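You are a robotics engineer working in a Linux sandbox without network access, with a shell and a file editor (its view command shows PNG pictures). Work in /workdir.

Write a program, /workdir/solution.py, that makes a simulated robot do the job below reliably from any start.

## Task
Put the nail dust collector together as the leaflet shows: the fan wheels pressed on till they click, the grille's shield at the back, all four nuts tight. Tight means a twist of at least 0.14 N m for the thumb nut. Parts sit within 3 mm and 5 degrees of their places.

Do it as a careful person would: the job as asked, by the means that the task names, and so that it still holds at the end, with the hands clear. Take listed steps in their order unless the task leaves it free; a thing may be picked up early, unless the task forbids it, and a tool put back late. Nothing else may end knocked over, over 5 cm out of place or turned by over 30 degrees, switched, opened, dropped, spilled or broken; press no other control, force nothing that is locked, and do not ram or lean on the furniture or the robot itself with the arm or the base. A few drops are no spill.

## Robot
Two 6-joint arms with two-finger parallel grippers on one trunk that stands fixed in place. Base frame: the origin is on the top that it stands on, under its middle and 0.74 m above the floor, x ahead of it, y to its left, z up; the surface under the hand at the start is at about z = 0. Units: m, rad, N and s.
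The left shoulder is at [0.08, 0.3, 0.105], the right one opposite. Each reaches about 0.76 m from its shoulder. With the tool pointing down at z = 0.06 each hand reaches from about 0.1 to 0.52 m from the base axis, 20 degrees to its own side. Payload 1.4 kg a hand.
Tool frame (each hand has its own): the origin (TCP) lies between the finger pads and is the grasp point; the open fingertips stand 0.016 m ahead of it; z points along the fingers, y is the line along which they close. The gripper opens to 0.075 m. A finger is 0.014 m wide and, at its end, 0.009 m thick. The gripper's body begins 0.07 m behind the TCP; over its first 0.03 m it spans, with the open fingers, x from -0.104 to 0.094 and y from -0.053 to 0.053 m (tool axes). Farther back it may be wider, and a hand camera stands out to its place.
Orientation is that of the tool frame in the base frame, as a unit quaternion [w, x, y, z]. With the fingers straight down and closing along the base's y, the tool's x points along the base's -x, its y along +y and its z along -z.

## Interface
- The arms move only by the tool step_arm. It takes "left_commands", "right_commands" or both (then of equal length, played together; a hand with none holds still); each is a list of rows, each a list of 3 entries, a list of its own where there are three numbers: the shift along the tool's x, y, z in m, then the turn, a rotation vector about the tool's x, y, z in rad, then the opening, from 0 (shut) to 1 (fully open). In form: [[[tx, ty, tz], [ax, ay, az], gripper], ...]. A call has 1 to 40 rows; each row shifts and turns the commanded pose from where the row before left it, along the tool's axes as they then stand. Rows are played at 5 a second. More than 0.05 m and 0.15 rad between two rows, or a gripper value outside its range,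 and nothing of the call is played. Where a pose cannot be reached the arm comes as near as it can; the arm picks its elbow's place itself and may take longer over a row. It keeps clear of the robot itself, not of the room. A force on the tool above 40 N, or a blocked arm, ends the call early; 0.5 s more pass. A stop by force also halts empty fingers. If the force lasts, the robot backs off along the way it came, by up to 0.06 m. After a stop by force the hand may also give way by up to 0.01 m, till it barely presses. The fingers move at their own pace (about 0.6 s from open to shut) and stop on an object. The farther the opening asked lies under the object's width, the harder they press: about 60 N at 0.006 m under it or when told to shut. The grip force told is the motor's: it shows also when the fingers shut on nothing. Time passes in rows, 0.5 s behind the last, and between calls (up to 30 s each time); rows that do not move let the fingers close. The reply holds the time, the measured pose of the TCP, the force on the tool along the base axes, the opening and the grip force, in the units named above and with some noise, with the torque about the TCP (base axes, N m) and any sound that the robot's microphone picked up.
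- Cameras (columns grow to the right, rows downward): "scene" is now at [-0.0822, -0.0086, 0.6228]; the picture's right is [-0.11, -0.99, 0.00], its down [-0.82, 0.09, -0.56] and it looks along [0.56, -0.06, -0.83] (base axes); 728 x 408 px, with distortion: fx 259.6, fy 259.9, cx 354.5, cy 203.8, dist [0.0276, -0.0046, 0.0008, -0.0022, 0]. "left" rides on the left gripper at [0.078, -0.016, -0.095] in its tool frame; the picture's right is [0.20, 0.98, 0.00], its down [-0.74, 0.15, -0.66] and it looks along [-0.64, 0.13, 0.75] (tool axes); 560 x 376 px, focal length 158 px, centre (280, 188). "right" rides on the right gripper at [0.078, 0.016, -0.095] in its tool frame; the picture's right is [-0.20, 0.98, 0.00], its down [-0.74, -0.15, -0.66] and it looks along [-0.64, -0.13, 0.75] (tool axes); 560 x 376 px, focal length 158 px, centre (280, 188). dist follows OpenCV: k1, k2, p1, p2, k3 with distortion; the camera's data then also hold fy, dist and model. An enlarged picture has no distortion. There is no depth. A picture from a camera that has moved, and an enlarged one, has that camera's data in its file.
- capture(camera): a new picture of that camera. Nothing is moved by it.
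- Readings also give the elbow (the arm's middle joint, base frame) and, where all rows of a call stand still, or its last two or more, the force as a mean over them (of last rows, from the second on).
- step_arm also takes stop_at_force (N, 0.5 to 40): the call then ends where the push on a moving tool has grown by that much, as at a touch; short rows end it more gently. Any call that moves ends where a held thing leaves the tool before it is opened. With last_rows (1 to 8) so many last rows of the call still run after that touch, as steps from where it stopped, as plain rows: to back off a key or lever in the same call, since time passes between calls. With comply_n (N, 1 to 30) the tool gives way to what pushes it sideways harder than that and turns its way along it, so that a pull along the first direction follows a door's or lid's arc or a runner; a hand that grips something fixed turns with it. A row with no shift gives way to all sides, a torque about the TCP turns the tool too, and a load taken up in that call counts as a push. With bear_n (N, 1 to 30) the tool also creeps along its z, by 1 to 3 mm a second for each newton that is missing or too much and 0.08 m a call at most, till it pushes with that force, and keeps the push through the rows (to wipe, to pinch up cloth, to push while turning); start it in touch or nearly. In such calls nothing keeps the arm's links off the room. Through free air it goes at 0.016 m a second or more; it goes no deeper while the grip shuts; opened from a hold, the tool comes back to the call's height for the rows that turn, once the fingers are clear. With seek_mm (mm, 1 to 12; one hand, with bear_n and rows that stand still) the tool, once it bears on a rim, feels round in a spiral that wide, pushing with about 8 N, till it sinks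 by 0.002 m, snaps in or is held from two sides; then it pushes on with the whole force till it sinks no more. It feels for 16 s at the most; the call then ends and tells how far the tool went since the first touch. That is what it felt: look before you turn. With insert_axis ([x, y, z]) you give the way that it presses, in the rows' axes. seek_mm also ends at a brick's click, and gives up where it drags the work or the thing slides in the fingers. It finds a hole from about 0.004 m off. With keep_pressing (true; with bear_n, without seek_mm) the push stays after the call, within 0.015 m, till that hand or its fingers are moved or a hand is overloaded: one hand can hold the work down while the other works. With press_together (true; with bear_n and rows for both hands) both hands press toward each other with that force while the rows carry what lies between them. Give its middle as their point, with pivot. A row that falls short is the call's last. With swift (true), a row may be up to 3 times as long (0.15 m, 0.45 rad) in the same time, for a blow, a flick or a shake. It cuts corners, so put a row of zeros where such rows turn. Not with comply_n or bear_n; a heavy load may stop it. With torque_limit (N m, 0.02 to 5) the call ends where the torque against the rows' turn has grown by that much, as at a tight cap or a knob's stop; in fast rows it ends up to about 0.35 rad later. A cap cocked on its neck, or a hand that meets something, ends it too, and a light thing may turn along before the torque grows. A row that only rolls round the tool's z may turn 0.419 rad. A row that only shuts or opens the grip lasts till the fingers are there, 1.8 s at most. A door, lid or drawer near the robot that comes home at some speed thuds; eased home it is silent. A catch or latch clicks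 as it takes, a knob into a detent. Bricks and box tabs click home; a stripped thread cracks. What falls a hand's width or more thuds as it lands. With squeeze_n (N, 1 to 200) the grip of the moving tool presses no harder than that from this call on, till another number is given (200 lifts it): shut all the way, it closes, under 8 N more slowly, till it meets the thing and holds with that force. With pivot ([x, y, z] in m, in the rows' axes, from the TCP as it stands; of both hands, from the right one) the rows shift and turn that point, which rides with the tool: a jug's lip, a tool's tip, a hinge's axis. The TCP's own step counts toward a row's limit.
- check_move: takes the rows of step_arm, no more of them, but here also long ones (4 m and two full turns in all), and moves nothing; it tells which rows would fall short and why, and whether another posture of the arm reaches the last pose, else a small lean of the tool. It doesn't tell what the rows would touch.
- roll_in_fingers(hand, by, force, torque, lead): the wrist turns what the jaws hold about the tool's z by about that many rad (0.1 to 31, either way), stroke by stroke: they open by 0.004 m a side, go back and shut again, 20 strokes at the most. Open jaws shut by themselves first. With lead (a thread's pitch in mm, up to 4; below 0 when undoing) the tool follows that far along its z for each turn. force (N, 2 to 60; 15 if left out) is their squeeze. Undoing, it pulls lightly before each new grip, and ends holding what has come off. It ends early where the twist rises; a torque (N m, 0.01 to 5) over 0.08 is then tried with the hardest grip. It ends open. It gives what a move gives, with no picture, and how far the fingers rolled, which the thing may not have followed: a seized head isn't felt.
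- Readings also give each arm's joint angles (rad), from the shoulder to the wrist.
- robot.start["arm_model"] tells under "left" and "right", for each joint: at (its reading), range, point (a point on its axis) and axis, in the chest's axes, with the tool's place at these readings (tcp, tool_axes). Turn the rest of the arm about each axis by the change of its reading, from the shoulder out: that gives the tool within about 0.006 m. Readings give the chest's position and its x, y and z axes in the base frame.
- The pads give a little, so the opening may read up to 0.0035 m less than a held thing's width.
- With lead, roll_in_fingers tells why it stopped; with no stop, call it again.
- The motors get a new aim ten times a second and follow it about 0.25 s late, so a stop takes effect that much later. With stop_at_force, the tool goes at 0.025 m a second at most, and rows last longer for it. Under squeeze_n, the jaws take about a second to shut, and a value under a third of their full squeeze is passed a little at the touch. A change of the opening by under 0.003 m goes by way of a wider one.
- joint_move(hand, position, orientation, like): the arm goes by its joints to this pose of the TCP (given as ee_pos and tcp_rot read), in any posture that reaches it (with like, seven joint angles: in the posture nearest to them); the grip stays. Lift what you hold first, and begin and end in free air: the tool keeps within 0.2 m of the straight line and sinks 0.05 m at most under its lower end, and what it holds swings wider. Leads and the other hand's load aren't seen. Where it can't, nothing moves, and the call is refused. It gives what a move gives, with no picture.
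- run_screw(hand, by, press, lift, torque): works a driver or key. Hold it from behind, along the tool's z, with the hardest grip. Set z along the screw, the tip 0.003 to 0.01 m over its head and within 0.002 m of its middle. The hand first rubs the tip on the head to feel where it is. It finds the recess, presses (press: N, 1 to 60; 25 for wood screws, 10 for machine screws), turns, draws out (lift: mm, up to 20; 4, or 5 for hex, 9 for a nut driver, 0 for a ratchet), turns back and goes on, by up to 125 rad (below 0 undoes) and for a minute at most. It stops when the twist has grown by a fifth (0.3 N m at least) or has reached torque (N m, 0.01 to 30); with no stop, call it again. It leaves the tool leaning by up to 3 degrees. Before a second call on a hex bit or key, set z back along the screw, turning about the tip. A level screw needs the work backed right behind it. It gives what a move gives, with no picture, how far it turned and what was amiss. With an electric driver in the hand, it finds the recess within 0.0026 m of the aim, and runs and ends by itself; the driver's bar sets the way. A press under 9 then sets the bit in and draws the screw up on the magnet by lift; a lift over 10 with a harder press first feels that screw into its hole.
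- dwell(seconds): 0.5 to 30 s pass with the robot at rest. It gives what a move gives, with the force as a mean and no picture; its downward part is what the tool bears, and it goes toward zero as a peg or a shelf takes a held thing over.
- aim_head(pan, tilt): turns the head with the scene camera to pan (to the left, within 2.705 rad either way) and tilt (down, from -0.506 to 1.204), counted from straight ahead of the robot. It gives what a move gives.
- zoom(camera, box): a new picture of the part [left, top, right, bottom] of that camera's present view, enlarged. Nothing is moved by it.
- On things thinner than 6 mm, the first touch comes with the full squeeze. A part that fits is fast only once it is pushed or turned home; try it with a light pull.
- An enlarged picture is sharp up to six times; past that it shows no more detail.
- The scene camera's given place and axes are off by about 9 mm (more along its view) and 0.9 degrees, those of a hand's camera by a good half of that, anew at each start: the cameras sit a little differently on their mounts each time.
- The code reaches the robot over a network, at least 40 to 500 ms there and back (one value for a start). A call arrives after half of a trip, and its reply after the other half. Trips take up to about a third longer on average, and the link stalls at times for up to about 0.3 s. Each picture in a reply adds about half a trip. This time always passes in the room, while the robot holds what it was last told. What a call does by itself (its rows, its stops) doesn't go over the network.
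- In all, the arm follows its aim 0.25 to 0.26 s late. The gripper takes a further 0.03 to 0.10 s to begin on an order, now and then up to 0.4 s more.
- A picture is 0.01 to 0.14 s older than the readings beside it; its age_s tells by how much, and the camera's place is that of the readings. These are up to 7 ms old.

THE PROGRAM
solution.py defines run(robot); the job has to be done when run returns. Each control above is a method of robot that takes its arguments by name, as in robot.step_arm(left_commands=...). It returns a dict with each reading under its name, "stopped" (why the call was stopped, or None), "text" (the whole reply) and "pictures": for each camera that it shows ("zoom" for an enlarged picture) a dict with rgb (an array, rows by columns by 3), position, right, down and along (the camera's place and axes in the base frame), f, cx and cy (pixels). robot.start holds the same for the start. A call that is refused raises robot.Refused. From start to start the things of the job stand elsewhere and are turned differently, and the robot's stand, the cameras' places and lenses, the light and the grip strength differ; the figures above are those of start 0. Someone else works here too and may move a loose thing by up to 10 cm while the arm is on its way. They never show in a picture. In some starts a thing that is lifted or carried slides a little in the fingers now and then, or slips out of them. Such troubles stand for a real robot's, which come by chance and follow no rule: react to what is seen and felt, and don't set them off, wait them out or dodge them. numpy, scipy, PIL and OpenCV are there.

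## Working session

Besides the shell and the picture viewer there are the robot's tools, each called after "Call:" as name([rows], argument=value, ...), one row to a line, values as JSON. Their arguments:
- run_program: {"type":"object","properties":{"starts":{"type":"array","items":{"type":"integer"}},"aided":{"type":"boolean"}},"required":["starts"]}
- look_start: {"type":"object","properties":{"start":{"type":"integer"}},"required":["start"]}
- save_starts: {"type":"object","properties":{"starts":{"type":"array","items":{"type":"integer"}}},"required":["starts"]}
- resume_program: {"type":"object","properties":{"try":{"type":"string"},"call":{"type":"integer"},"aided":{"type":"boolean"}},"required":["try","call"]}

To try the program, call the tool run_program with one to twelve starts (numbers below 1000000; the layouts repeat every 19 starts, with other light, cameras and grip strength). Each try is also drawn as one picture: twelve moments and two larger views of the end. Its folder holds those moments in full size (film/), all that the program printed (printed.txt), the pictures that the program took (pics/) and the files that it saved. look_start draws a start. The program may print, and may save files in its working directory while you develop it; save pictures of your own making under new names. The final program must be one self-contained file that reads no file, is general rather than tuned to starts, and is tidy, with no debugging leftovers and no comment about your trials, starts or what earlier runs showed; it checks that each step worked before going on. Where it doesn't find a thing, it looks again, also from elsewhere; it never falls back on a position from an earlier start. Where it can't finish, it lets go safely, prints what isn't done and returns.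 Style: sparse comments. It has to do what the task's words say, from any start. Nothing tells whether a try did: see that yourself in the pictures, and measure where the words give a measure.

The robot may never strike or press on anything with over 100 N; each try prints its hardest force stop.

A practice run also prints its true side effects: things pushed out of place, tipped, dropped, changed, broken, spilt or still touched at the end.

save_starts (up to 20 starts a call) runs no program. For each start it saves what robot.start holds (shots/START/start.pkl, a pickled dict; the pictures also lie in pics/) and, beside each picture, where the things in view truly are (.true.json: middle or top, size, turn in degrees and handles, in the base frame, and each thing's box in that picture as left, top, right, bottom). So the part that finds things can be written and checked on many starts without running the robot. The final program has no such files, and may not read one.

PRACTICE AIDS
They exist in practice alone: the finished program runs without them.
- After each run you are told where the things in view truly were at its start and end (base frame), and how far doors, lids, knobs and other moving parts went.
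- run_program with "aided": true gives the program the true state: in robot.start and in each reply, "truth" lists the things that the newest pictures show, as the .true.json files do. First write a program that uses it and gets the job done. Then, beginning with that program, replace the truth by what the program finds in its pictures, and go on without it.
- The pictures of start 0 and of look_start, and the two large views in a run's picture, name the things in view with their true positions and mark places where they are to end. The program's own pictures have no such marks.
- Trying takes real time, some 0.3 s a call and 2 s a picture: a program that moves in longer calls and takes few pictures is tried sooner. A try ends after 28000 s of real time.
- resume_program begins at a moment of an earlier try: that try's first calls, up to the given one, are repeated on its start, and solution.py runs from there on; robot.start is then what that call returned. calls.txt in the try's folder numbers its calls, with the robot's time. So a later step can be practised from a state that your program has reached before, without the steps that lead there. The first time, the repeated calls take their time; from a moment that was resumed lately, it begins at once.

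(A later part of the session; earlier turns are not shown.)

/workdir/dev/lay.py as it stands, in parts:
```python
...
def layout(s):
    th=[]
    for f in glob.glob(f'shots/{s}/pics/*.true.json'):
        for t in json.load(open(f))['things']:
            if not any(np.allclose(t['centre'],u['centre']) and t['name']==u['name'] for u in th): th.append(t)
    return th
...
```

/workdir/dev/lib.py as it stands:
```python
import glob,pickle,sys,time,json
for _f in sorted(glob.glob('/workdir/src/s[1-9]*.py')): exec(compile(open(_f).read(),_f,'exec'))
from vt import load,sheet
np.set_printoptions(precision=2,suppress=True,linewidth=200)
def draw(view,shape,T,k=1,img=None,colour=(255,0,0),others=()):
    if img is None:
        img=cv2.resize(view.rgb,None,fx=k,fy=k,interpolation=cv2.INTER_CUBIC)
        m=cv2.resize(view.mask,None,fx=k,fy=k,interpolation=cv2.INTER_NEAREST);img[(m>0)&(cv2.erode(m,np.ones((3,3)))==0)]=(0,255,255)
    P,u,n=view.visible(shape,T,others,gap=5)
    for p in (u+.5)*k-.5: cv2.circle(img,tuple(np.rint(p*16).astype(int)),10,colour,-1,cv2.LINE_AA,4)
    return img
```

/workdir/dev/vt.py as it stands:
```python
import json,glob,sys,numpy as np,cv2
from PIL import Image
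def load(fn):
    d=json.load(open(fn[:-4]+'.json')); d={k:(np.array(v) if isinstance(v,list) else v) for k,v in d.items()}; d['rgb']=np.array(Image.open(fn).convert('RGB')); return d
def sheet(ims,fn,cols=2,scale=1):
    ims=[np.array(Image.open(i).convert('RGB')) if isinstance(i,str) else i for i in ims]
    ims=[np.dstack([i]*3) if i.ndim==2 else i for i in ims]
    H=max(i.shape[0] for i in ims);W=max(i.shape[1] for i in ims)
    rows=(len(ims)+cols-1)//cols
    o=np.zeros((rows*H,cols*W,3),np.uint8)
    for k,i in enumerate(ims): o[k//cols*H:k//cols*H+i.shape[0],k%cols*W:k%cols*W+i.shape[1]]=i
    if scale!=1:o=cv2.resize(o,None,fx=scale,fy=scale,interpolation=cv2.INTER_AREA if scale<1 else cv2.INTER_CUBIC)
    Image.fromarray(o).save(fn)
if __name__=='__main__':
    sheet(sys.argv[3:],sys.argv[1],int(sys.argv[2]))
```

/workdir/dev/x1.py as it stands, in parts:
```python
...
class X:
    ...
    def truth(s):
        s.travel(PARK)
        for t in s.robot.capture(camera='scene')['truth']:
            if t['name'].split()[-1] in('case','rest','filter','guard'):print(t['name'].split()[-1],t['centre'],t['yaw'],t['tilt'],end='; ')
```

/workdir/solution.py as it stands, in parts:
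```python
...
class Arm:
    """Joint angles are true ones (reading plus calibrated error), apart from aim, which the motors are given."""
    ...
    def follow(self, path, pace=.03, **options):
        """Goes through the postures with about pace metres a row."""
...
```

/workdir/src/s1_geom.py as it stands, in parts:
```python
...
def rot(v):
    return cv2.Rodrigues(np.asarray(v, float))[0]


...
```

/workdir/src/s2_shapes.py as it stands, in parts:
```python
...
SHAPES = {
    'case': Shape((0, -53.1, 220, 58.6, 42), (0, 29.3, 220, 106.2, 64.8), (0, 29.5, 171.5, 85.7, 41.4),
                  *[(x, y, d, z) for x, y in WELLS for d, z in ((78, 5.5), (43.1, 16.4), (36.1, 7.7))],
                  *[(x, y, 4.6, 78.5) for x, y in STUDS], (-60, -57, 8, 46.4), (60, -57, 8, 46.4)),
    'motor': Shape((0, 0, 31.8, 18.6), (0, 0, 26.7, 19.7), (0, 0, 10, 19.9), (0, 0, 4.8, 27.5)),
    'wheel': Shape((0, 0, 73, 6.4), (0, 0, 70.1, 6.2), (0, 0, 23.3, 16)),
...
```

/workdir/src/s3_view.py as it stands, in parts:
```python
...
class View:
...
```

```bash
cd /workdir; cat > dev/q.py <<'E'
from lib import *
from lay import *
P=np.array([t['centre'] for s in range(19) for t in layout(s) if t['name'].split()[-1] in SHAPES])
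for s in range(19):
    d=pickle.load(open(f'shots/{s}/start.pkl','rb'));p=d['pictures']['scene']
    print(s,round(p['f']),np.array(p['position']),p['rgb'].shape,d['head pan, tilt'],round(d['pictures']['right']['f']),end=' | ')
print()
print(P.min(0),P.max(0))
p=load('runs/010_start0/pics/004_scene.png');v=View(p);print(v.T)
for pan,tilt in((-.55,.85),(-.5,.95),(-.6,.95),(-.7,.95),(-.78,.95),(-.6,1.0)):
    R=rot([0,0,pan])@rot([0,tilt,0])@np.array([[0,0,1],[-1,0,0],[0,-1,0.]]);X=(P-v.T[:3,3])@R;u=X[:,:2]/X[:,2:];print(pan,tilt,u.min(0),u.max(0))
E
python3 dev/q.py
```

```text
0 260 [-0.08 -0.01  0.62] (408, 728, 3) [-0.11, 0.977] 158 | 1 262 [-0.08 -0.01  0.62] (408, 728, 3) [-0.072, 0.974] 158 | 2 245 [-0.1  -0.04  0.62] (408, 728, 3) [-0.614, 1.066] 158 | 3 305 [-0.09 -0.05  0.63] (408, 728, 3) [-0.686, 0.88] 158 | 4 280 [-0.09 -0.02  0.62] (408, 728, 3) [-0.304, 0.993] 158 | 5 292 [-0.09 -0.04  0.63] (408, 728, 3) [-0.494, 0.88] 158 | 6 262 [-0.09 -0.04  0.63] (408, 728, 3) [-0.469, 0.909] 158 | 7 318 [-0.1  -0.05  0.62] (408, 728, 3) [-0.675, 0.984] 158 | 8 288 [-0.09 -0.02  0.62] (408, 728, 3) [-0.33, 0.997] 158 | 9 256 [-0.09 -0.03  0.62] (408, 728, 3) [-0.387, 1.052] 158 | 10 274 [-0.09 -0.05  0.63] (408, 728, 3) [-0.641, 0.916] 158 | 11 282 [-0.09 -0.03  0.62] (408, 728, 3) [-0.342, 1.014] 158 | 12 315 [-0.1  -0.05  0.62] (408, 728, 3) [-0.728, 0.976] 158 | 13 311 [-0.09 -0.02  0.62] (408, 728, 3) [-0.295, 1.007] 158 | 14 332 [-0.09 -0.03  0.62] (408, 728, 3) [-0.408, 1.014] 158 | 15 324 [-0.08 -0.03  0.63] (408, 728, 3) [-0.333, 0.895] 158 | 16 248 [-0.11 -0.05  0.62] (408, 728, 3) [-0.764, 1.007] 158 | 17 246 [-0.07 -0.01  0.63] (408, 728, 3) [-0.127, 0.864] 158 | 18 302 [-0.08 -0.03  0.63] (408, 728, 3) [-0.384, 0.885] 158 | 
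[ 0.02 -0.74  0.01] [0.79 0.13 0.04]
[[-0.52 -0.64  0.56 -0.09]
 [-0.85  0.39 -0.34 -0.05]
 [ 0.   -0.66 -0.75  0.63]
 [ 0.    0.    0.    1.  ]]
-0.55 0.85 [-0.54 -0.31] [0.27 0.53]
-0.5 0.95 [-0.5  -0.42] [0.32 0.41]
-0.6 0.95 [-0.54 -0.43] [0.23 0.41]
-0.7 0.95 [-0.58 -0.43] [0.14 0.44]
-0.78 0.95 [-0.62 -0.42] [0.07 0.5 ]
-0.6 1.0 [-0.53 -0.49] [0.23 0.35]
```

```bash
cd /workdir; cat > dev/e8.py <<'E'
import json
def run(robot):
    arm=Arm(robot);arm.follow([np.array([0,-.35,.85,.3,1.57,0])]);robot.aim_head(pan=-.45,tilt=.95)
    r=robot.capture(camera='scene');p=r['pictures']['scene'];truth=list(r['truth'])
    for y in(-.36,0,.36):
        for x in(-.32,.32):
            box=np.array([x-.34,y-.19,x+.34,y+.19])*p['f']+[p['cx'],p['cy']]*2
            truth+=robot.zoom(camera='scene',box=np.clip(box,0,[728,408]*2).tolist())['truth']
    json.dump(truth,open('truth.json','w'))
E
cat src/s[1-4]*.py dev/e8.py > solution.py
```

```text
(no output)
```

Call:
run_program(starts=[19,20,21,22,23,24,25,26,27,28], aided=true)

```text
start 19: the program ran to its end; ended at 13 s after 9 calls; force stops 0; side effects: none; picture: runs/012_start19/film.png
truly, at the start (base frame, m): dust collector case middle [0.462, -0.209, 0.041], turned 126.0 degrees; fan motor middle [0.199, 0.094, 0.014], turned -146.0 degrees; pleated filter middle [0.559, -0.426, 0.011], turned 159.0 degrees; fan motor middle [0.414, -0.035, 0.014], turned -135.0 degrees; pleated filter middle [0.664, -0.529, 0.011], turned -85.0 degrees; fan guard middle [0.527, -0.61, 0.011], turned 111.0 degrees; top grille middle [0.3, -0.36, 0.014], turned 141.0 degrees; wrist rest middle [0.699, -0.346, 0.018], turned -41.0 degrees; fan wheel middle [0.222, -0.117, 0.008], turned -24.0 degrees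; fan wheel middle [0.022, -0.155, 0.008], turned -162.0 degrees; thumb nut middle [0.325, -0.113, 0.008], turned 148.0 degrees; thumb nut middle [0.347, -0.068, 0.008], turned 141.0 degrees; thumb nut middle [0.302, -0.003, 0.008], turned -36.0 degrees; thumb nut middle [0.202, -0.018, 0.008], turned -24.0 degrees; bamboo tray middle [0.252, 0.426, 0.015], turned 45.0 degrees; dust collector leaflet middle [0.198, -0.566, 0.133], turned 130.0 degrees
truly, at the end (base frame, m): dust collector case middle [0.462, -0.209, 0.041], turned 126.0 degrees; fan motor middle [0.199, 0.094, 0.014], turned -146.0 degrees; pleated filter middle [0.559, -0.426, 0.011], turned 159.0 degrees; fan motor middle [0.414, -0.035, 0.014], turned -135.0 degrees; pleated filter middle [0.664, -0.529, 0.011], turned -85.0 degrees; fan guard middle [0.527, -0.61, 0.011], turned 111.0 degrees; top grille middle [0.3, -0.36, 0.014], turned 141.0 degrees; wrist rest middle [0.699, -0.346, 0.018], turned -41.0 degrees; fan wheel middle [0.222, -0.117, 0.008], turned -24.0 degrees; fan wheel middle [0.022, -0.155, 0.008], turned -162.0 degrees; thumb nut middle [0.325, -0.113, 0.008], turned 148.0 degrees; thumb nut middle [0.347, -0.068, 0.008], turned 141.0 degrees; thumb nut middle [0.302, -0.003, 0.008], turned -36.0 degrees; thumb nut middle [0.202, -0.018, 0.008], turned -24.0 degrees; bamboo tray middle [0.252, 0.426, 0.015], turned 45.0 degrees

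start 20: the program ran to its end; ended at 8 s after 9 calls; force stops 0; side effects: none; picture: runs/012_start20/film.png
truly, at the start (base frame, m): dust collector case middle [0.48, -0.216, 0.041], turned 142.0 degrees; pleated filter middle [0.565, -0.407, 0.011], turned 146.0 degrees; fan motor middle [0.332, -0.06, 0.014], turned 15.0 degrees; pleated filter middle [0.656, -0.507, 0.011], turned -151.0 degrees; fan guard middle [0.518, -0.565, 0.011], turned 131.0 degrees; top grille middle [0.345, -0.354, 0.014], turned 137.0 degrees; wrist rest middle [0.683, -0.349, 0.018], turned -55.0 degrees; fan wheel middle [0.171, -0.205, 0.008], turned 132.0 degrees; fan wheel middle [0.099, -0.039, 0.008], turned 136.0 degrees; thumb nut middle [0.39, -0.093, 0.008], turned 75.0 degrees; thumb nut middle [0.282, -0.213, 0.008], turned 42.0 degrees; thumb nut middle [0.304, 0.033, 0.008], turned 163.0 degrees; thumb nut middle [0.18, -0.008, 0.008], turned 98.0 degrees; bamboo tray middle [0.252, 0.426, 0.015], turned 45.0 degrees; dust collector leaflet middle [0.249, -0.604, 0.133], turned 134.0 degrees
truly, at the end (base frame, m): dust collector case middle [0.48, -0.216, 0.041], turned 142.0 degrees; fan motor middle [0.143, -0.325, 0.014], turned -25.0 degrees; pleated filter middle [0.565, -0.407, 0.011], turned 146.0 degrees; fan motor middle [0.332, -0.06, 0.014], turned 15.0 degrees; pleated filter middle [0.656, -0.507, 0.011], turned -151.0 degrees; fan guard middle [0.518, -0.565, 0.011], turned 131.0 degrees; top grille middle [0.345, -0.354, 0.014], turned 137.0 degrees; wrist rest middle [0.683, -0.349, 0.018], turned -55.0 degrees; fan wheel middle [0.171, -0.205, 0.008], turned 132.0 degrees; fan wheel middle [0.099, -0.039, 0.008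], turned 136.0 degrees; thumb nut middle [0.39, -0.093, 0.008], turned 75.0 degrees; thumb nut middle [0.282, -0.213, 0.008], turned 42.0 degrees; thumb nut middle [0.304, 0.033, 0.008], turned 163.0 degrees; thumb nut middle [0.18, -0.008, 0.008], turned 98.0 degrees; bamboo tray middle [0.252, 0.426, 0.015], turned 45.0 degrees

start 21: the program ran to its end; ended at 11 s after 9 calls; force stops 0; side effects: none; picture: runs/012_start21/film.png
truly, at the start (base frame, m): dust collector case middle [0.486, -0.269, 0.041], turned 143.0 degrees; fan motor middle [0.291, 0.009, 0.014], turned -33.0 degrees; pleated filter middle [0.548, -0.476, 0.011], turned 134.0 degrees; fan motor middle [0.264, -0.107, 0.014], turned -133.0 degrees; pleated filter middle [0.657, -0.524, 0.011], turned 145.0 degrees; fan guard middle [0.486, -0.584, 0.011], turned -54.0 degrees; top grille middle [0.317, -0.406, 0.014], turned 141.0 degrees; wrist rest middle [0.713, -0.428, 0.018], turned 135.0 degrees; fan wheel middle [0.19, -0.23, 0.008], turned -34.0 degrees; fan wheel middle [0.063, -0.103, 0.008], turned -21.0 degrees; thumb nut middle [0.348, -0.121, 0.008], turned -135.0 degrees; thumb nut middle [0.403, -0.017, 0.008], turned 113.0 degrees; thumb nut middle [0.231, -0.154, 0.008], turned -58.0 degrees; thumb nut middle [0.171, -0.094, 0.008], turned 83.0 degrees; bamboo tray middle [0.288, 0.391, 0.015], turned 45.0 degrees; dust collector leaflet middle [0.242, -0.609, 0.133], turned 132.0 degrees
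truly, at the end (base frame, m): dust collector case middle [0.486, -0.269, 0.041], turned 143.0 degrees; fan motor middle [0.291, 0.009, 0.014], turned -33.0 degrees; pleated filter middle [0.548, -0.476, 0.011], turned 134.0 degrees; fan motor middle [0.264, -0.107, 0.014], turned -133.0 degrees; pleated filter middle [0.657, -0.524, 0.011], turned 145.0 degrees; fan guard middle [0.486, -0.584, 0.011], turned -54.0 degrees; top grille middle [0.317, -0.406, 0.014], turned 141.0 degrees; wrist rest middle [0.713, -0.428, 0.018], turned 135.0 degrees; fan wheel middle [0.19, -0.23, 0.008], turned -34.0 degrees; fan wheel middle [0.063, -0.103, 0.008], turned -21.0 degrees; thumb nut middle [0.348, -0.121, 0.008], turned -135.0 degrees; thumb nut middle [0.403, -0.017, 0.008], turned 113.0 degrees; thumb nut middle [0.231, -0.154, 0.008], turned -58.0 degrees; thumb nut middle [0.171, -0.094, 0.008], turned 83.0 degrees; bamboo tray middle [0.288, 0.391, 0.015], turned 45.0 degrees

start 22: the program ran to its end; ended at 11 s after 9 calls; force stops 0; side effects: none; picture: runs/012_start22/film.png
truly, at the start (base frame, m): dust collector case middle [0.529, -0.285, 0.041], turned 146.0 degrees; fan motor middle [0.243, 0.053, 0.014], turned -135.0 degrees; pleated filter middle [0.593, -0.497, 0.011], turned 135.0 degrees; fan motor middle [0.265, -0.099, 0.014], turned 34.0 degrees; pleated filter middle [0.687, -0.575, 0.011], turned 94.0 degrees; fan guard middle [0.537, -0.699, 0.011], turned -3.0 degrees; top grille middle [0.371, -0.415, 0.014], turned 152.0 degrees; fan wheel middle [0.292, -0.178, 0.008], turned 49.0 degrees; fan wheel middle [0.191, -0.235, 0.008], turned 115.0 degrees; thumb nut middle [0.429, -0.101, 0.008], turned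 -160.0 degrees; thumb nut middle [0.357, -0.127, 0.008], turned -96.0 degrees; thumb nut middle [0.254, -0.033, 0.008], turned -1.0 degrees; thumb nut middle [0.302, 0.06, 0.008], turned -150.0 degrees; bamboo tray middle [0.323, 0.356, 0.015], turned 45.0 degrees; dust collector leaflet middle [0.206, -0.545, 0.133], turned 132.0 degrees
truly, at the end (base frame, m): dust collector case middle [0.529, -0.285, 0.041], turned 146.0 degrees; fan motor middle [0.243, 0.053, 0.014], turned -135.0 degrees; pleated filter middle [0.593, -0.497, 0.011], turned 135.0 degrees; fan motor middle [0.265, -0.099, 0.014], turned 34.0 degrees; pleated filter middle [0.687, -0.575, 0.011], turned 94.0 degrees; fan guard middle [0.537, -0.699, 0.011], turned -3.0 degrees; top grille middle [0.371, -0.415, 0.014], turned 152.0 degrees; wrist rest middle [0.74, -0.429, 0.018], turned -36.0 degrees; fan wheel middle [0.292, -0.178, 0.008], turned 49.0 degrees; fan wheel middle [0.191, -0.235, 0.008], turned 115.0 degrees; thumb nut middle [0.429, -0.101, 0.008], turned -160.0 degrees; thumb nut middle [0.357, -0.127, 0.008], turned -96.0 degrees; thumb nut middle [0.254, -0.033, 0.008], turned -1.0 degrees; thumb nut middle [0.302, 0.06, 0.008], turned -150.0 degrees; bamboo tray middle [0.323, 0.356, 0.015], turned 45.0 degrees

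start 23: the program ran to its end; ended at 10 s after 9 calls; force stops 0; side effects: none; picture: runs/012_start23/film.png
truly, at the start (base frame, m): dust collector case middle [0.461, -0.188, 0.041], turned 130.0 degrees; fan motor middle [0.155, -0.123, 0.014], turned -17.0 degrees; pleated filter middle [0.543, -0.391, 0.011], turned -160.0 degrees; fan motor middle [0.08, -0.149, 0.014], turned -118.0 degrees; pleated filter middle [0.651, -0.527, 0.011], turned -152.0 degrees; fan guard middle [0.47, -0.523, 0.011], turned -35.0 degrees; top grille middle [0.308, -0.373, 0.014], turned 132.0 degrees; wrist rest middle [0.713, -0.387, 0.018], turned 152.0 degrees; fan wheel middle [0.201, -0.213, 0.008], turned -135.0 degrees; fan wheel middle [0.267, -0.107, 0.008], turned 37.0 degrees; thumb nut middle [0.367, -0.026, 0.008], turned 163.0 degrees; thumb nut middle [0.34, 0.017, 0.008], turned 134.0 degrees; thumb nut middle [0.337, -0.074, 0.008], turned -140.0 degrees; thumb nut middle [0.188, 0.023, 0.008], turned 50.0 degrees; bamboo tray middle [0.252, 0.426, 0.015], turned 45.0 degrees; dust collector leaflet middle [0.197, -0.565, 0.133], turned 130.0 degrees
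truly, at the end (base frame, m): dust collector case middle [0.461, -0.188, 0.041], turned 130.0 degrees; fan motor middle [0.155, -0.123, 0.014], turned -17.0 degrees; pleated filter middle [0.543, -0.391, 0.011], turned -160.0 degrees; fan motor middle [0.08, -0.149, 0.014], turned -118.0 degrees; pleated filter middle [0.651, -0.527, 0.011], turned -152.0 degrees; fan guard middle [0.47, -0.523, 0.011], turned -35.0 degrees; top grille middle [0.308, -0.373, 0.014], turned 132.0 degrees; wrist rest middle [0.713, -0.387, 0.018], turned 152.0 degrees; fan wheel middle [0.201, -0.213, 0.008], turned -135.0 degrees; fan wheel middle [0.267, -0.107, 0.008], turned 37.0 degrees; thumb nut middle [0.367, -0.026, 0.008], turned 163.0 degrees; thumb nut middle [0.34, 0.017, 0.008], turned 134.0 degrees; thumb nut middle [0.337, -0.074, 0.008], turned -140.0 degrees; thumb nut middle [0.188, 0.023, 0.008], turned 50.0 degrees; bamboo tray middle [0.252, 0.426, 0.015], turned 45.0 degrees

start 24: the program ran to its end; ended at 8 s after 9 calls; force stops 0; side effects: none; picture: runs/012_start24/film.png
truly, at the start (base frame, m): dust collector case middle [0.542, -0.262, 0.041], turned 134.0 degrees; fan motor middle [0.195, 0.016, 0.014], turned -92.0 degrees; pleated filter middle [0.621, -0.45, 0.011], turned 84.0 degrees; fan motor middle [0.186, -0.192, 0.014], turned -61.0 degrees; pleated filter middle [0.697, -0.561, 0.011], turned 101.0 degrees; fan guard middle [0.575, -0.661, 0.011], turned -40.0 degrees; top grille middle [0.38, -0.424, 0.014], turned 144.0 degrees; wrist rest middle [0.736, -0.425, 0.018], turned -47.0 degrees; fan wheel middle [0.303, -0.247, 0.008], turned -61.0 degrees; fan wheel middle [0.276, -0.069, 0.008], turned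 49.0 degrees; thumb nut middle [0.412, -0.166, 0.008], turned 49.0 degrees; thumb nut middle [0.325, -0.129, 0.008], turned -129.0 degrees; thumb nut middle [0.369, -0.057, 0.008], turned -12.0 degrees; thumb nut middle [0.426, -0.091, 0.008], turned -173.0 degrees; bamboo tray middle [0.323, 0.356, 0.015], turned 45.0 degrees; dust collector leaflet middle [0.298, -0.664, 0.133], turned 132.0 degrees
truly, at the end (base frame, m): dust collector case middle [0.542, -0.262, 0.041], turned 134.0 degrees; fan motor middle [0.195, 0.016, 0.014], turned -92.0 degrees; pleated filter middle [0.621, -0.45, 0.011], turned 84.0 degrees; fan motor middle [0.186, -0.192, 0.014], turned -61.0 degrees; pleated filter middle [0.697, -0.561, 0.011], turned 101.0 degrees; fan guard middle [0.575, -0.661, 0.011], turned -40.0 degrees; top grille middle [0.38, -0.424, 0.014], turned 144.0 degrees; wrist rest middle [0.736, -0.425, 0.018], turned -47.0 degrees; fan wheel middle [0.303, -0.247, 0.008], turned -61.0 degrees; fan wheel middle [0.276, -0.069, 0.008], turned 49.0 degrees; thumb nut middle [0.412, -0.166, 0.008], turned 49.0 degrees; thumb nut middle [0.325, -0.129, 0.008], turned -129.0 degrees; thumb nut middle [0.369, -0.057, 0.008], turned -12.0 degrees; thumb nut middle [0.426, -0.091, 0.008], turned -173.0 degrees; bamboo tray middle [0.323, 0.356, 0.015], turned 45.0 degrees

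start 25: the program ran to its end; ended at 8 s after 9 calls; force stops 0; side effects: none; picture: runs/012_start25/film.png
truly, at the start (base frame, m): dust collector case middle [0.546, -0.279, 0.041], turned 142.0 degrees; fan motor middle [0.339, -0.228, 0.014], turned 154.0 degrees; fan motor middle [0.268, -0.21, 0.014], turned -57.0 degrees; pleated filter middle [0.534, -0.533, 0.011], turned 49.0 degrees; fan guard middle [0.562, -0.698, 0.011], turned 25.0 degrees; top grille middle [0.371, -0.426, 0.014], turned 146.0 degrees; wrist rest middle [0.756, -0.564, 0.018], turned 92.0 degrees; fan wheel middle [0.209, -0.328, 0.008], turned 145.0 degrees; fan wheel middle [0.132, -0.116, 0.008], turned 110.0 degrees; thumb nut middle [0.464, -0.134, 0.008], turned 174.0 degrees; thumb nut middle [0.374, -0.183, 0.008], turned 75.0 degrees; thumb nut middle [0.349, -0.083, 0.008], turned 41.0 degrees; thumb nut middle [0.27, -0.044, 0.008], turned 110.0 degrees; bamboo tray middle [0.323, 0.356, 0.015], turned 45.0 degrees; dust collector leaflet middle [0.228, -0.588, 0.133], turned 134.0 degrees
truly, at the end (base frame, m): dust collector case middle [0.546, -0.279, 0.041], turned 142.0 degrees; fan motor middle [0.339, -0.228, 0.014], turned 154.0 degrees; pleated filter middle [0.662, -0.446, 0.011], turned 125.0 degrees; fan motor middle [0.268, -0.21, 0.014], turned -57.0 degrees; pleated filter middle [0.534, -0.533, 0.011], turned 49.0 degrees; fan guard middle [0.562, -0.698, 0.011], turned 25.0 degrees; top grille middle [0.371, -0.426, 0.014], turned 146.0 degrees; wrist rest middle [0.756, -0.564, 0.018], turned 92.0 degrees; fan wheel middle [0.209, -0.328, 0.008], turned 145.0 degrees; fan wheel middle [0.132, -0.116, 0.008],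 turned 110.0 degrees; thumb nut middle [0.464, -0.134, 0.008], turned 174.0 degrees; thumb nut middle [0.374, -0.183, 0.008], turned 75.0 degrees; thumb nut middle [0.349, -0.083, 0.008], turned 41.0 degrees; thumb nut middle [0.27, -0.044, 0.008], turned 110.0 degrees; bamboo tray middle [0.323, 0.356, 0.015], turned 45.0 degrees

start 26: the program ran to its end; ended at 10 s after 9 calls; force stops 0; side effects: none; picture: runs/012_start26/film.png
truly, at the start (base frame, m): dust collector case middle [0.457, -0.222, 0.041], turned 135.0 degrees; fan motor middle [0.353, -0.077, 0.014], turned 26.0 degrees; pleated filter middle [0.55, -0.402, 0.011], turned 95.0 degrees; fan motor middle [0.081, -0.128, 0.014], turned -100.0 degrees; pleated filter middle [0.642, -0.491, 0.011], turned -137.0 degrees; fan guard middle [0.496, -0.557, 0.011], turned 130.0 degrees; top grille middle [0.337, -0.39, 0.014], turned 138.0 degrees; wrist rest middle [0.708, -0.358, 0.018], turned 145.0 degrees; fan wheel middle [0.202, -0.255, 0.008], turned -92.0 degrees; fan wheel middle [0.232, -0.044, 0.008], turned 146.0 degrees; thumb nut middle [0.41, -0.038, 0.008], turned -77.0 degrees; thumb nut middle [0.369, -0.002, 0.008], turned -5.0 degrees; thumb nut middle [0.195, 0.03, 0.008], turned 167.0 degrees; thumb nut middle [0.298, 0.06, 0.008], turned -170.0 degrees; bamboo tray middle [0.252, 0.426, 0.015], turned 45.0 degrees; dust collector leaflet middle [0.255, -0.587, 0.133], turned 138.0 degrees
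truly, at the end (base frame, m): dust collector case middle [0.457, -0.222, 0.041], turned 135.0 degrees; fan motor middle [0.353, -0.077, 0.014], turned 26.0 degrees; pleated filter middle [0.55, -0.402, 0.011], turned 95.0 degrees; fan motor middle [0.081, -0.128, 0.014], turned -100.0 degrees; pleated filter middle [0.642, -0.491, 0.011], turned -137.0 degrees; fan guard middle [0.496, -0.557, 0.011], turned 130.0 degrees; top grille middle [0.337, -0.39, 0.014], turned 138.0 degrees; wrist rest middle [0.708, -0.358, 0.018], turned 145.0 degrees; fan wheel middle [0.202, -0.255, 0.008], turned -92.0 degrees; fan wheel middle [0.232, -0.044, 0.008], turned 146.0 degrees; thumb nut middle [0.41, -0.038, 0.008], turned -77.0 degrees; thumb nut middle [0.369, -0.002, 0.008], turned -5.0 degrees; thumb nut middle [0.195, 0.03, 0.008], turned 167.0 degrees; thumb nut middle [0.298, 0.06, 0.008], turned -170.0 degrees; bamboo tray middle [0.252, 0.426, 0.015], turned 45.0 degrees

start 27: the program ran to its end; ended at 8 s after 9 calls; force stops 0; side effects: none; picture: runs/012_start27/film.png
truly, at the start (base frame, m): dust collector case middle [0.52, -0.307, 0.041], turned 137.0 degrees; fan motor middle [0.39, -0.166, 0.014], turned -129.0 degrees; pleated filter middle [0.617, -0.463, 0.011], turned 140.0 degrees; fan motor middle [0.462, -0.1, 0.014], turned 123.0 degrees; pleated filter middle [0.699, -0.568, 0.011], turned -93.0 degrees; fan guard middle [0.557, -0.622, 0.011], turned -44.0 degrees; top grille middle [0.362, -0.441, 0.014], turned 138.0 degrees; wrist rest middle [0.729, -0.427, 0.018], turned 134.0 degrees; fan wheel middle [0.211, -0.282, 0.008], turned 163.0 degrees; fan wheel middle [0.213, -0.086, 0.008], turned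 33.0 degrees; thumb nut middle [0.301, -0.154, 0.008], turned -52.0 degrees; thumb nut middle [0.376, -0.219, 0.008], turned 123.0 degrees; thumb nut middle [0.344, -0.093, 0.008], turned 76.0 degrees; thumb nut middle [0.302, 0.061, 0.008], turned -175.0 degrees; bamboo tray middle [0.323, 0.356, 0.015], turned 45.0 degrees; dust collector leaflet middle [0.24, -0.62, 0.133], turned 131.0 degrees
truly, at the end (base frame, m): dust collector case middle [0.52, -0.307, 0.041], turned 137.0 degrees; fan motor middle [0.39, -0.166, 0.014], turned -129.0 degrees; pleated filter middle [0.617, -0.463, 0.011], turned 140.0 degrees; fan motor middle [0.462, -0.1, 0.014], turned 123.0 degrees; pleated filter middle [0.699, -0.568, 0.011], turned -93.0 degrees; fan guard middle [0.557, -0.622, 0.011], turned -44.0 degrees; top grille middle [0.362, -0.441, 0.014], turned 138.0 degrees; wrist rest middle [0.729, -0.427, 0.018], turned 134.0 degrees; fan wheel middle [0.211, -0.282, 0.008], turned 163.0 degrees; fan wheel middle [0.213, -0.086, 0.008], turned 33.0 degrees; thumb nut middle [0.301, -0.154, 0.008], turned -52.0 degrees; thumb nut middle [0.376, -0.219, 0.008], turned 123.0 degrees; thumb nut middle [0.344, -0.093, 0.008], turned 76.0 degrees; thumb nut middle [0.302, 0.061, 0.008], turned -175.0 degrees; bamboo tray middle [0.323, 0.356, 0.015], turned 45.0 degrees

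start 28: the program ran to its end; ended at 10 s after 9 calls; force stops 0; side effects: none; picture: runs/012_start28/film.png
truly, at the start (base frame, m): dust collector case middle [0.46, -0.202, 0.041], turned 135.0 degrees; fan motor middle [0.323, -0.098, 0.014], turned 157.0 degrees; pleated filter middle [0.563, -0.407, 0.011], turned 132.0 degrees; fan motor middle [0.212, 0.036, 0.014], turned -167.0 degrees; pleated filter middle [0.431, -0.486, 0.011], turned -36.0 degrees; fan guard middle [0.555, -0.597, 0.011], turned 112.0 degrees; top grille middle [0.305, -0.361, 0.014], turned 142.0 degrees; wrist rest middle [0.701, -0.38, 0.018], turned -25.0 degrees; fan wheel middle [0.196, -0.152, 0.008], turned 1.0 degrees; fan wheel middle [0.074, -0.113, 0.008], turned -117.0 degrees; thumb nut middle [0.42, -0.042, 0.008], turned 62.0 degrees; thumb nut middle [0.341, -0.022, 0.008], turned 27.0 degrees; thumb nut middle [0.238, -0.017, 0.008], turned -145.0 degrees; thumb nut middle [0.286, 0.021, 0.008], turned 145.0 degrees; bamboo tray middle [0.252, 0.426, 0.015], turned 45.0 degrees; dust collector leaflet middle [0.212, -0.586, 0.133], turned 136.0 degrees
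truly, at the end (base frame, m): dust collector case middle [0.46, -0.202, 0.041], turned 135.0 degrees; fan motor middle [0.323, -0.098, 0.014], turned 157.0 degrees; pleated filter middle [0.563, -0.407, 0.011], turned 132.0 degrees; fan motor middle [0.212, 0.036, 0.014], turned -167.0 degrees; pleated filter middle [0.431, -0.486, 0.011], turned -36.0 degrees; fan guard middle [0.555, -0.597, 0.011], turned 112.0 degrees; top grille middle [0.305, -0.361, 0.014], turned 142.0 degrees; wrist rest middle [0.701, -0.38, 0.018], turned -25.0 degrees; fan wheel middle [0.196, -0.152, 0.008], turned 1.0 degrees; fan wheel middle [0.074, -0.113, 0.008], turned -117.0 degrees; thumb nut middle [0.42, -0.042, 0.008], turned 62.0 degrees; thumb nut middle [0.341, -0.022, 0.008], turned 27.0 degrees; thumb nut middle [0.238, -0.017, 0.008], turned -145.0 degrees; thumb nut middle [0.286, 0.021, 0.008], turned 145.0 degrees; bamboo tray middle [0.252, 0.426, 0.015], turned 45.0 degrees
```

```bash
cd /workdir; cat > dev/sv.py <<'E'
from lib import *
def mosaic(tiles,f=1080):
    half=np.array([.65,.54]);size=(2*half*f).astype(int)
    rgb=np.zeros((size[1],size[0],3),np.uint8)
    for t in tiles:
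        k=f/t['f'];A=np.c_[k*np.eye(2),size/2-.5-k*(np.array([t['cx'],t['cy']])-.5)]
        cv2.warpAffine(t['rgb'],A,size.tolist(),rgb,cv2.INTER_LINEAR,cv2.BORDER_TRANSPARENT)
    return dict(tiles[0],rgb=rgb,f=f,cx=size[0]/2,cy=size[1]/2)
def data(run):
    fs=sorted(glob.glob(run+'/pics/*.png'));fs=[f for f in fs if '/000_' not in f]
    i=[k for k,f in enumerate(fs) if f.endswith('scene.png')][0]
    tr=[]
    try:
      for t in json.load(open(run+'/truth.json')):
        if not any(t['name']==u['name'] and np.allclose(t['centre'],u['centre']) for u in tr): tr.append(t)
    except FileNotFoundError: pass
    return load(fs[i]),[load(f) for f in fs[i+1:i+7]],tr
if __name__=='__main__':
    ims=[]
    for r in sorted(glob.glob('runs/012*')):
        w,tiles,tr=data(r);print(r,len(tr),[round(t['f']) for t in tiles]);ims.append(mosaic(tiles)['rgb'])
    sheet(ims[:6],'view/a.png',3,.47)
E
python3 dev/sv.py
```

```text
runs/012_start19 15 [1081, 1078, 1077, 1077, 1083, 1078]
runs/012_start20 15 [1081, 1078, 1077, 1077, 1083, 1079]
runs/012_start21 15 [1080, 1078, 1078, 1078, 1083, 1079]
runs/012_start22 15 [1082, 1078, 1078, 1078, 1083, 1078]
runs/012_start23 15 [1080, 1078, 1077, 1078, 1082, 1079]
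runs/012_start24 15 [1081, 1078, 1078, 1078, 1083, 1078]
runs/012_start25 15 [1080, 1078, 1077, 1077, 1083, 1078]
runs/012_start26 15 [1081, 1078, 1078, 1077, 1083, 1078]
runs/012_start27 15 [1080, 1078, 1078, 1077, 1082, 1078]
runs/012_start28 15 [1081, 1078, 1078, 1078, 1083, 1079]
```

View /workdir/view/a.png

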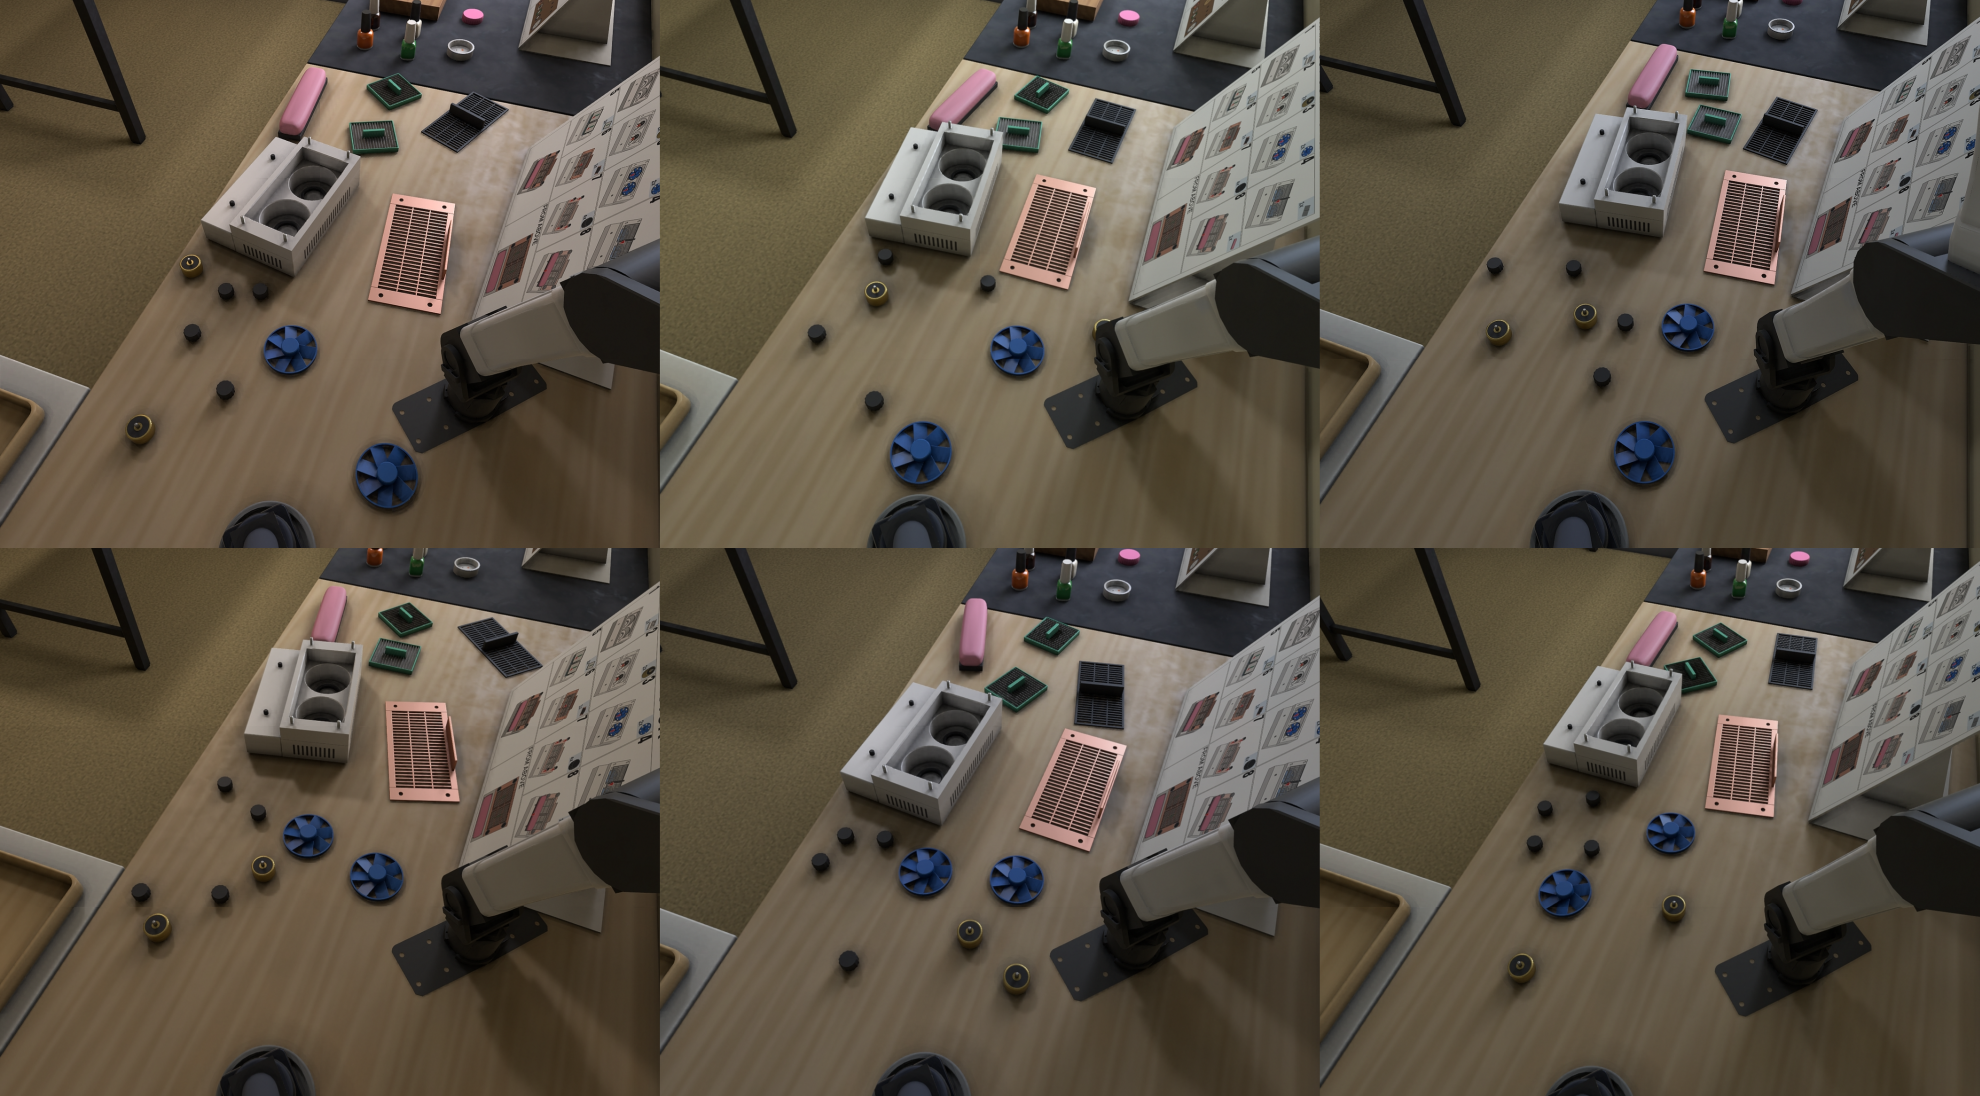

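```bash
cd /workdir; cat > dev/t5.py <<'E'
from sv import *
ims=[]
for r in sorted(glob.glob('runs/012*'))[:6:2]:
    w,tiles,tr=data(r);v=View(mosaic(tiles))
    t=v.tints
    a=np.clip((t[...,0]+.2)/.7*255,0,255).astype(np.uint8);b=np.clip((t[...,1]+.2)/.9*255,0,255).astype(np.uint8);c=np.clip((t[...,1]-t[...,0]+.2)/.6*255,0,255).astype(np.uint8)
    ims+=[cv2.applyColorMap(x,cv2.COLORMAP_TURBO)[...,::-1] for x in(a,b,c)]
sheet(ims,'view/a.png',3,.36)
E
python3 dev/t5.py
```

```text
(no output)
```

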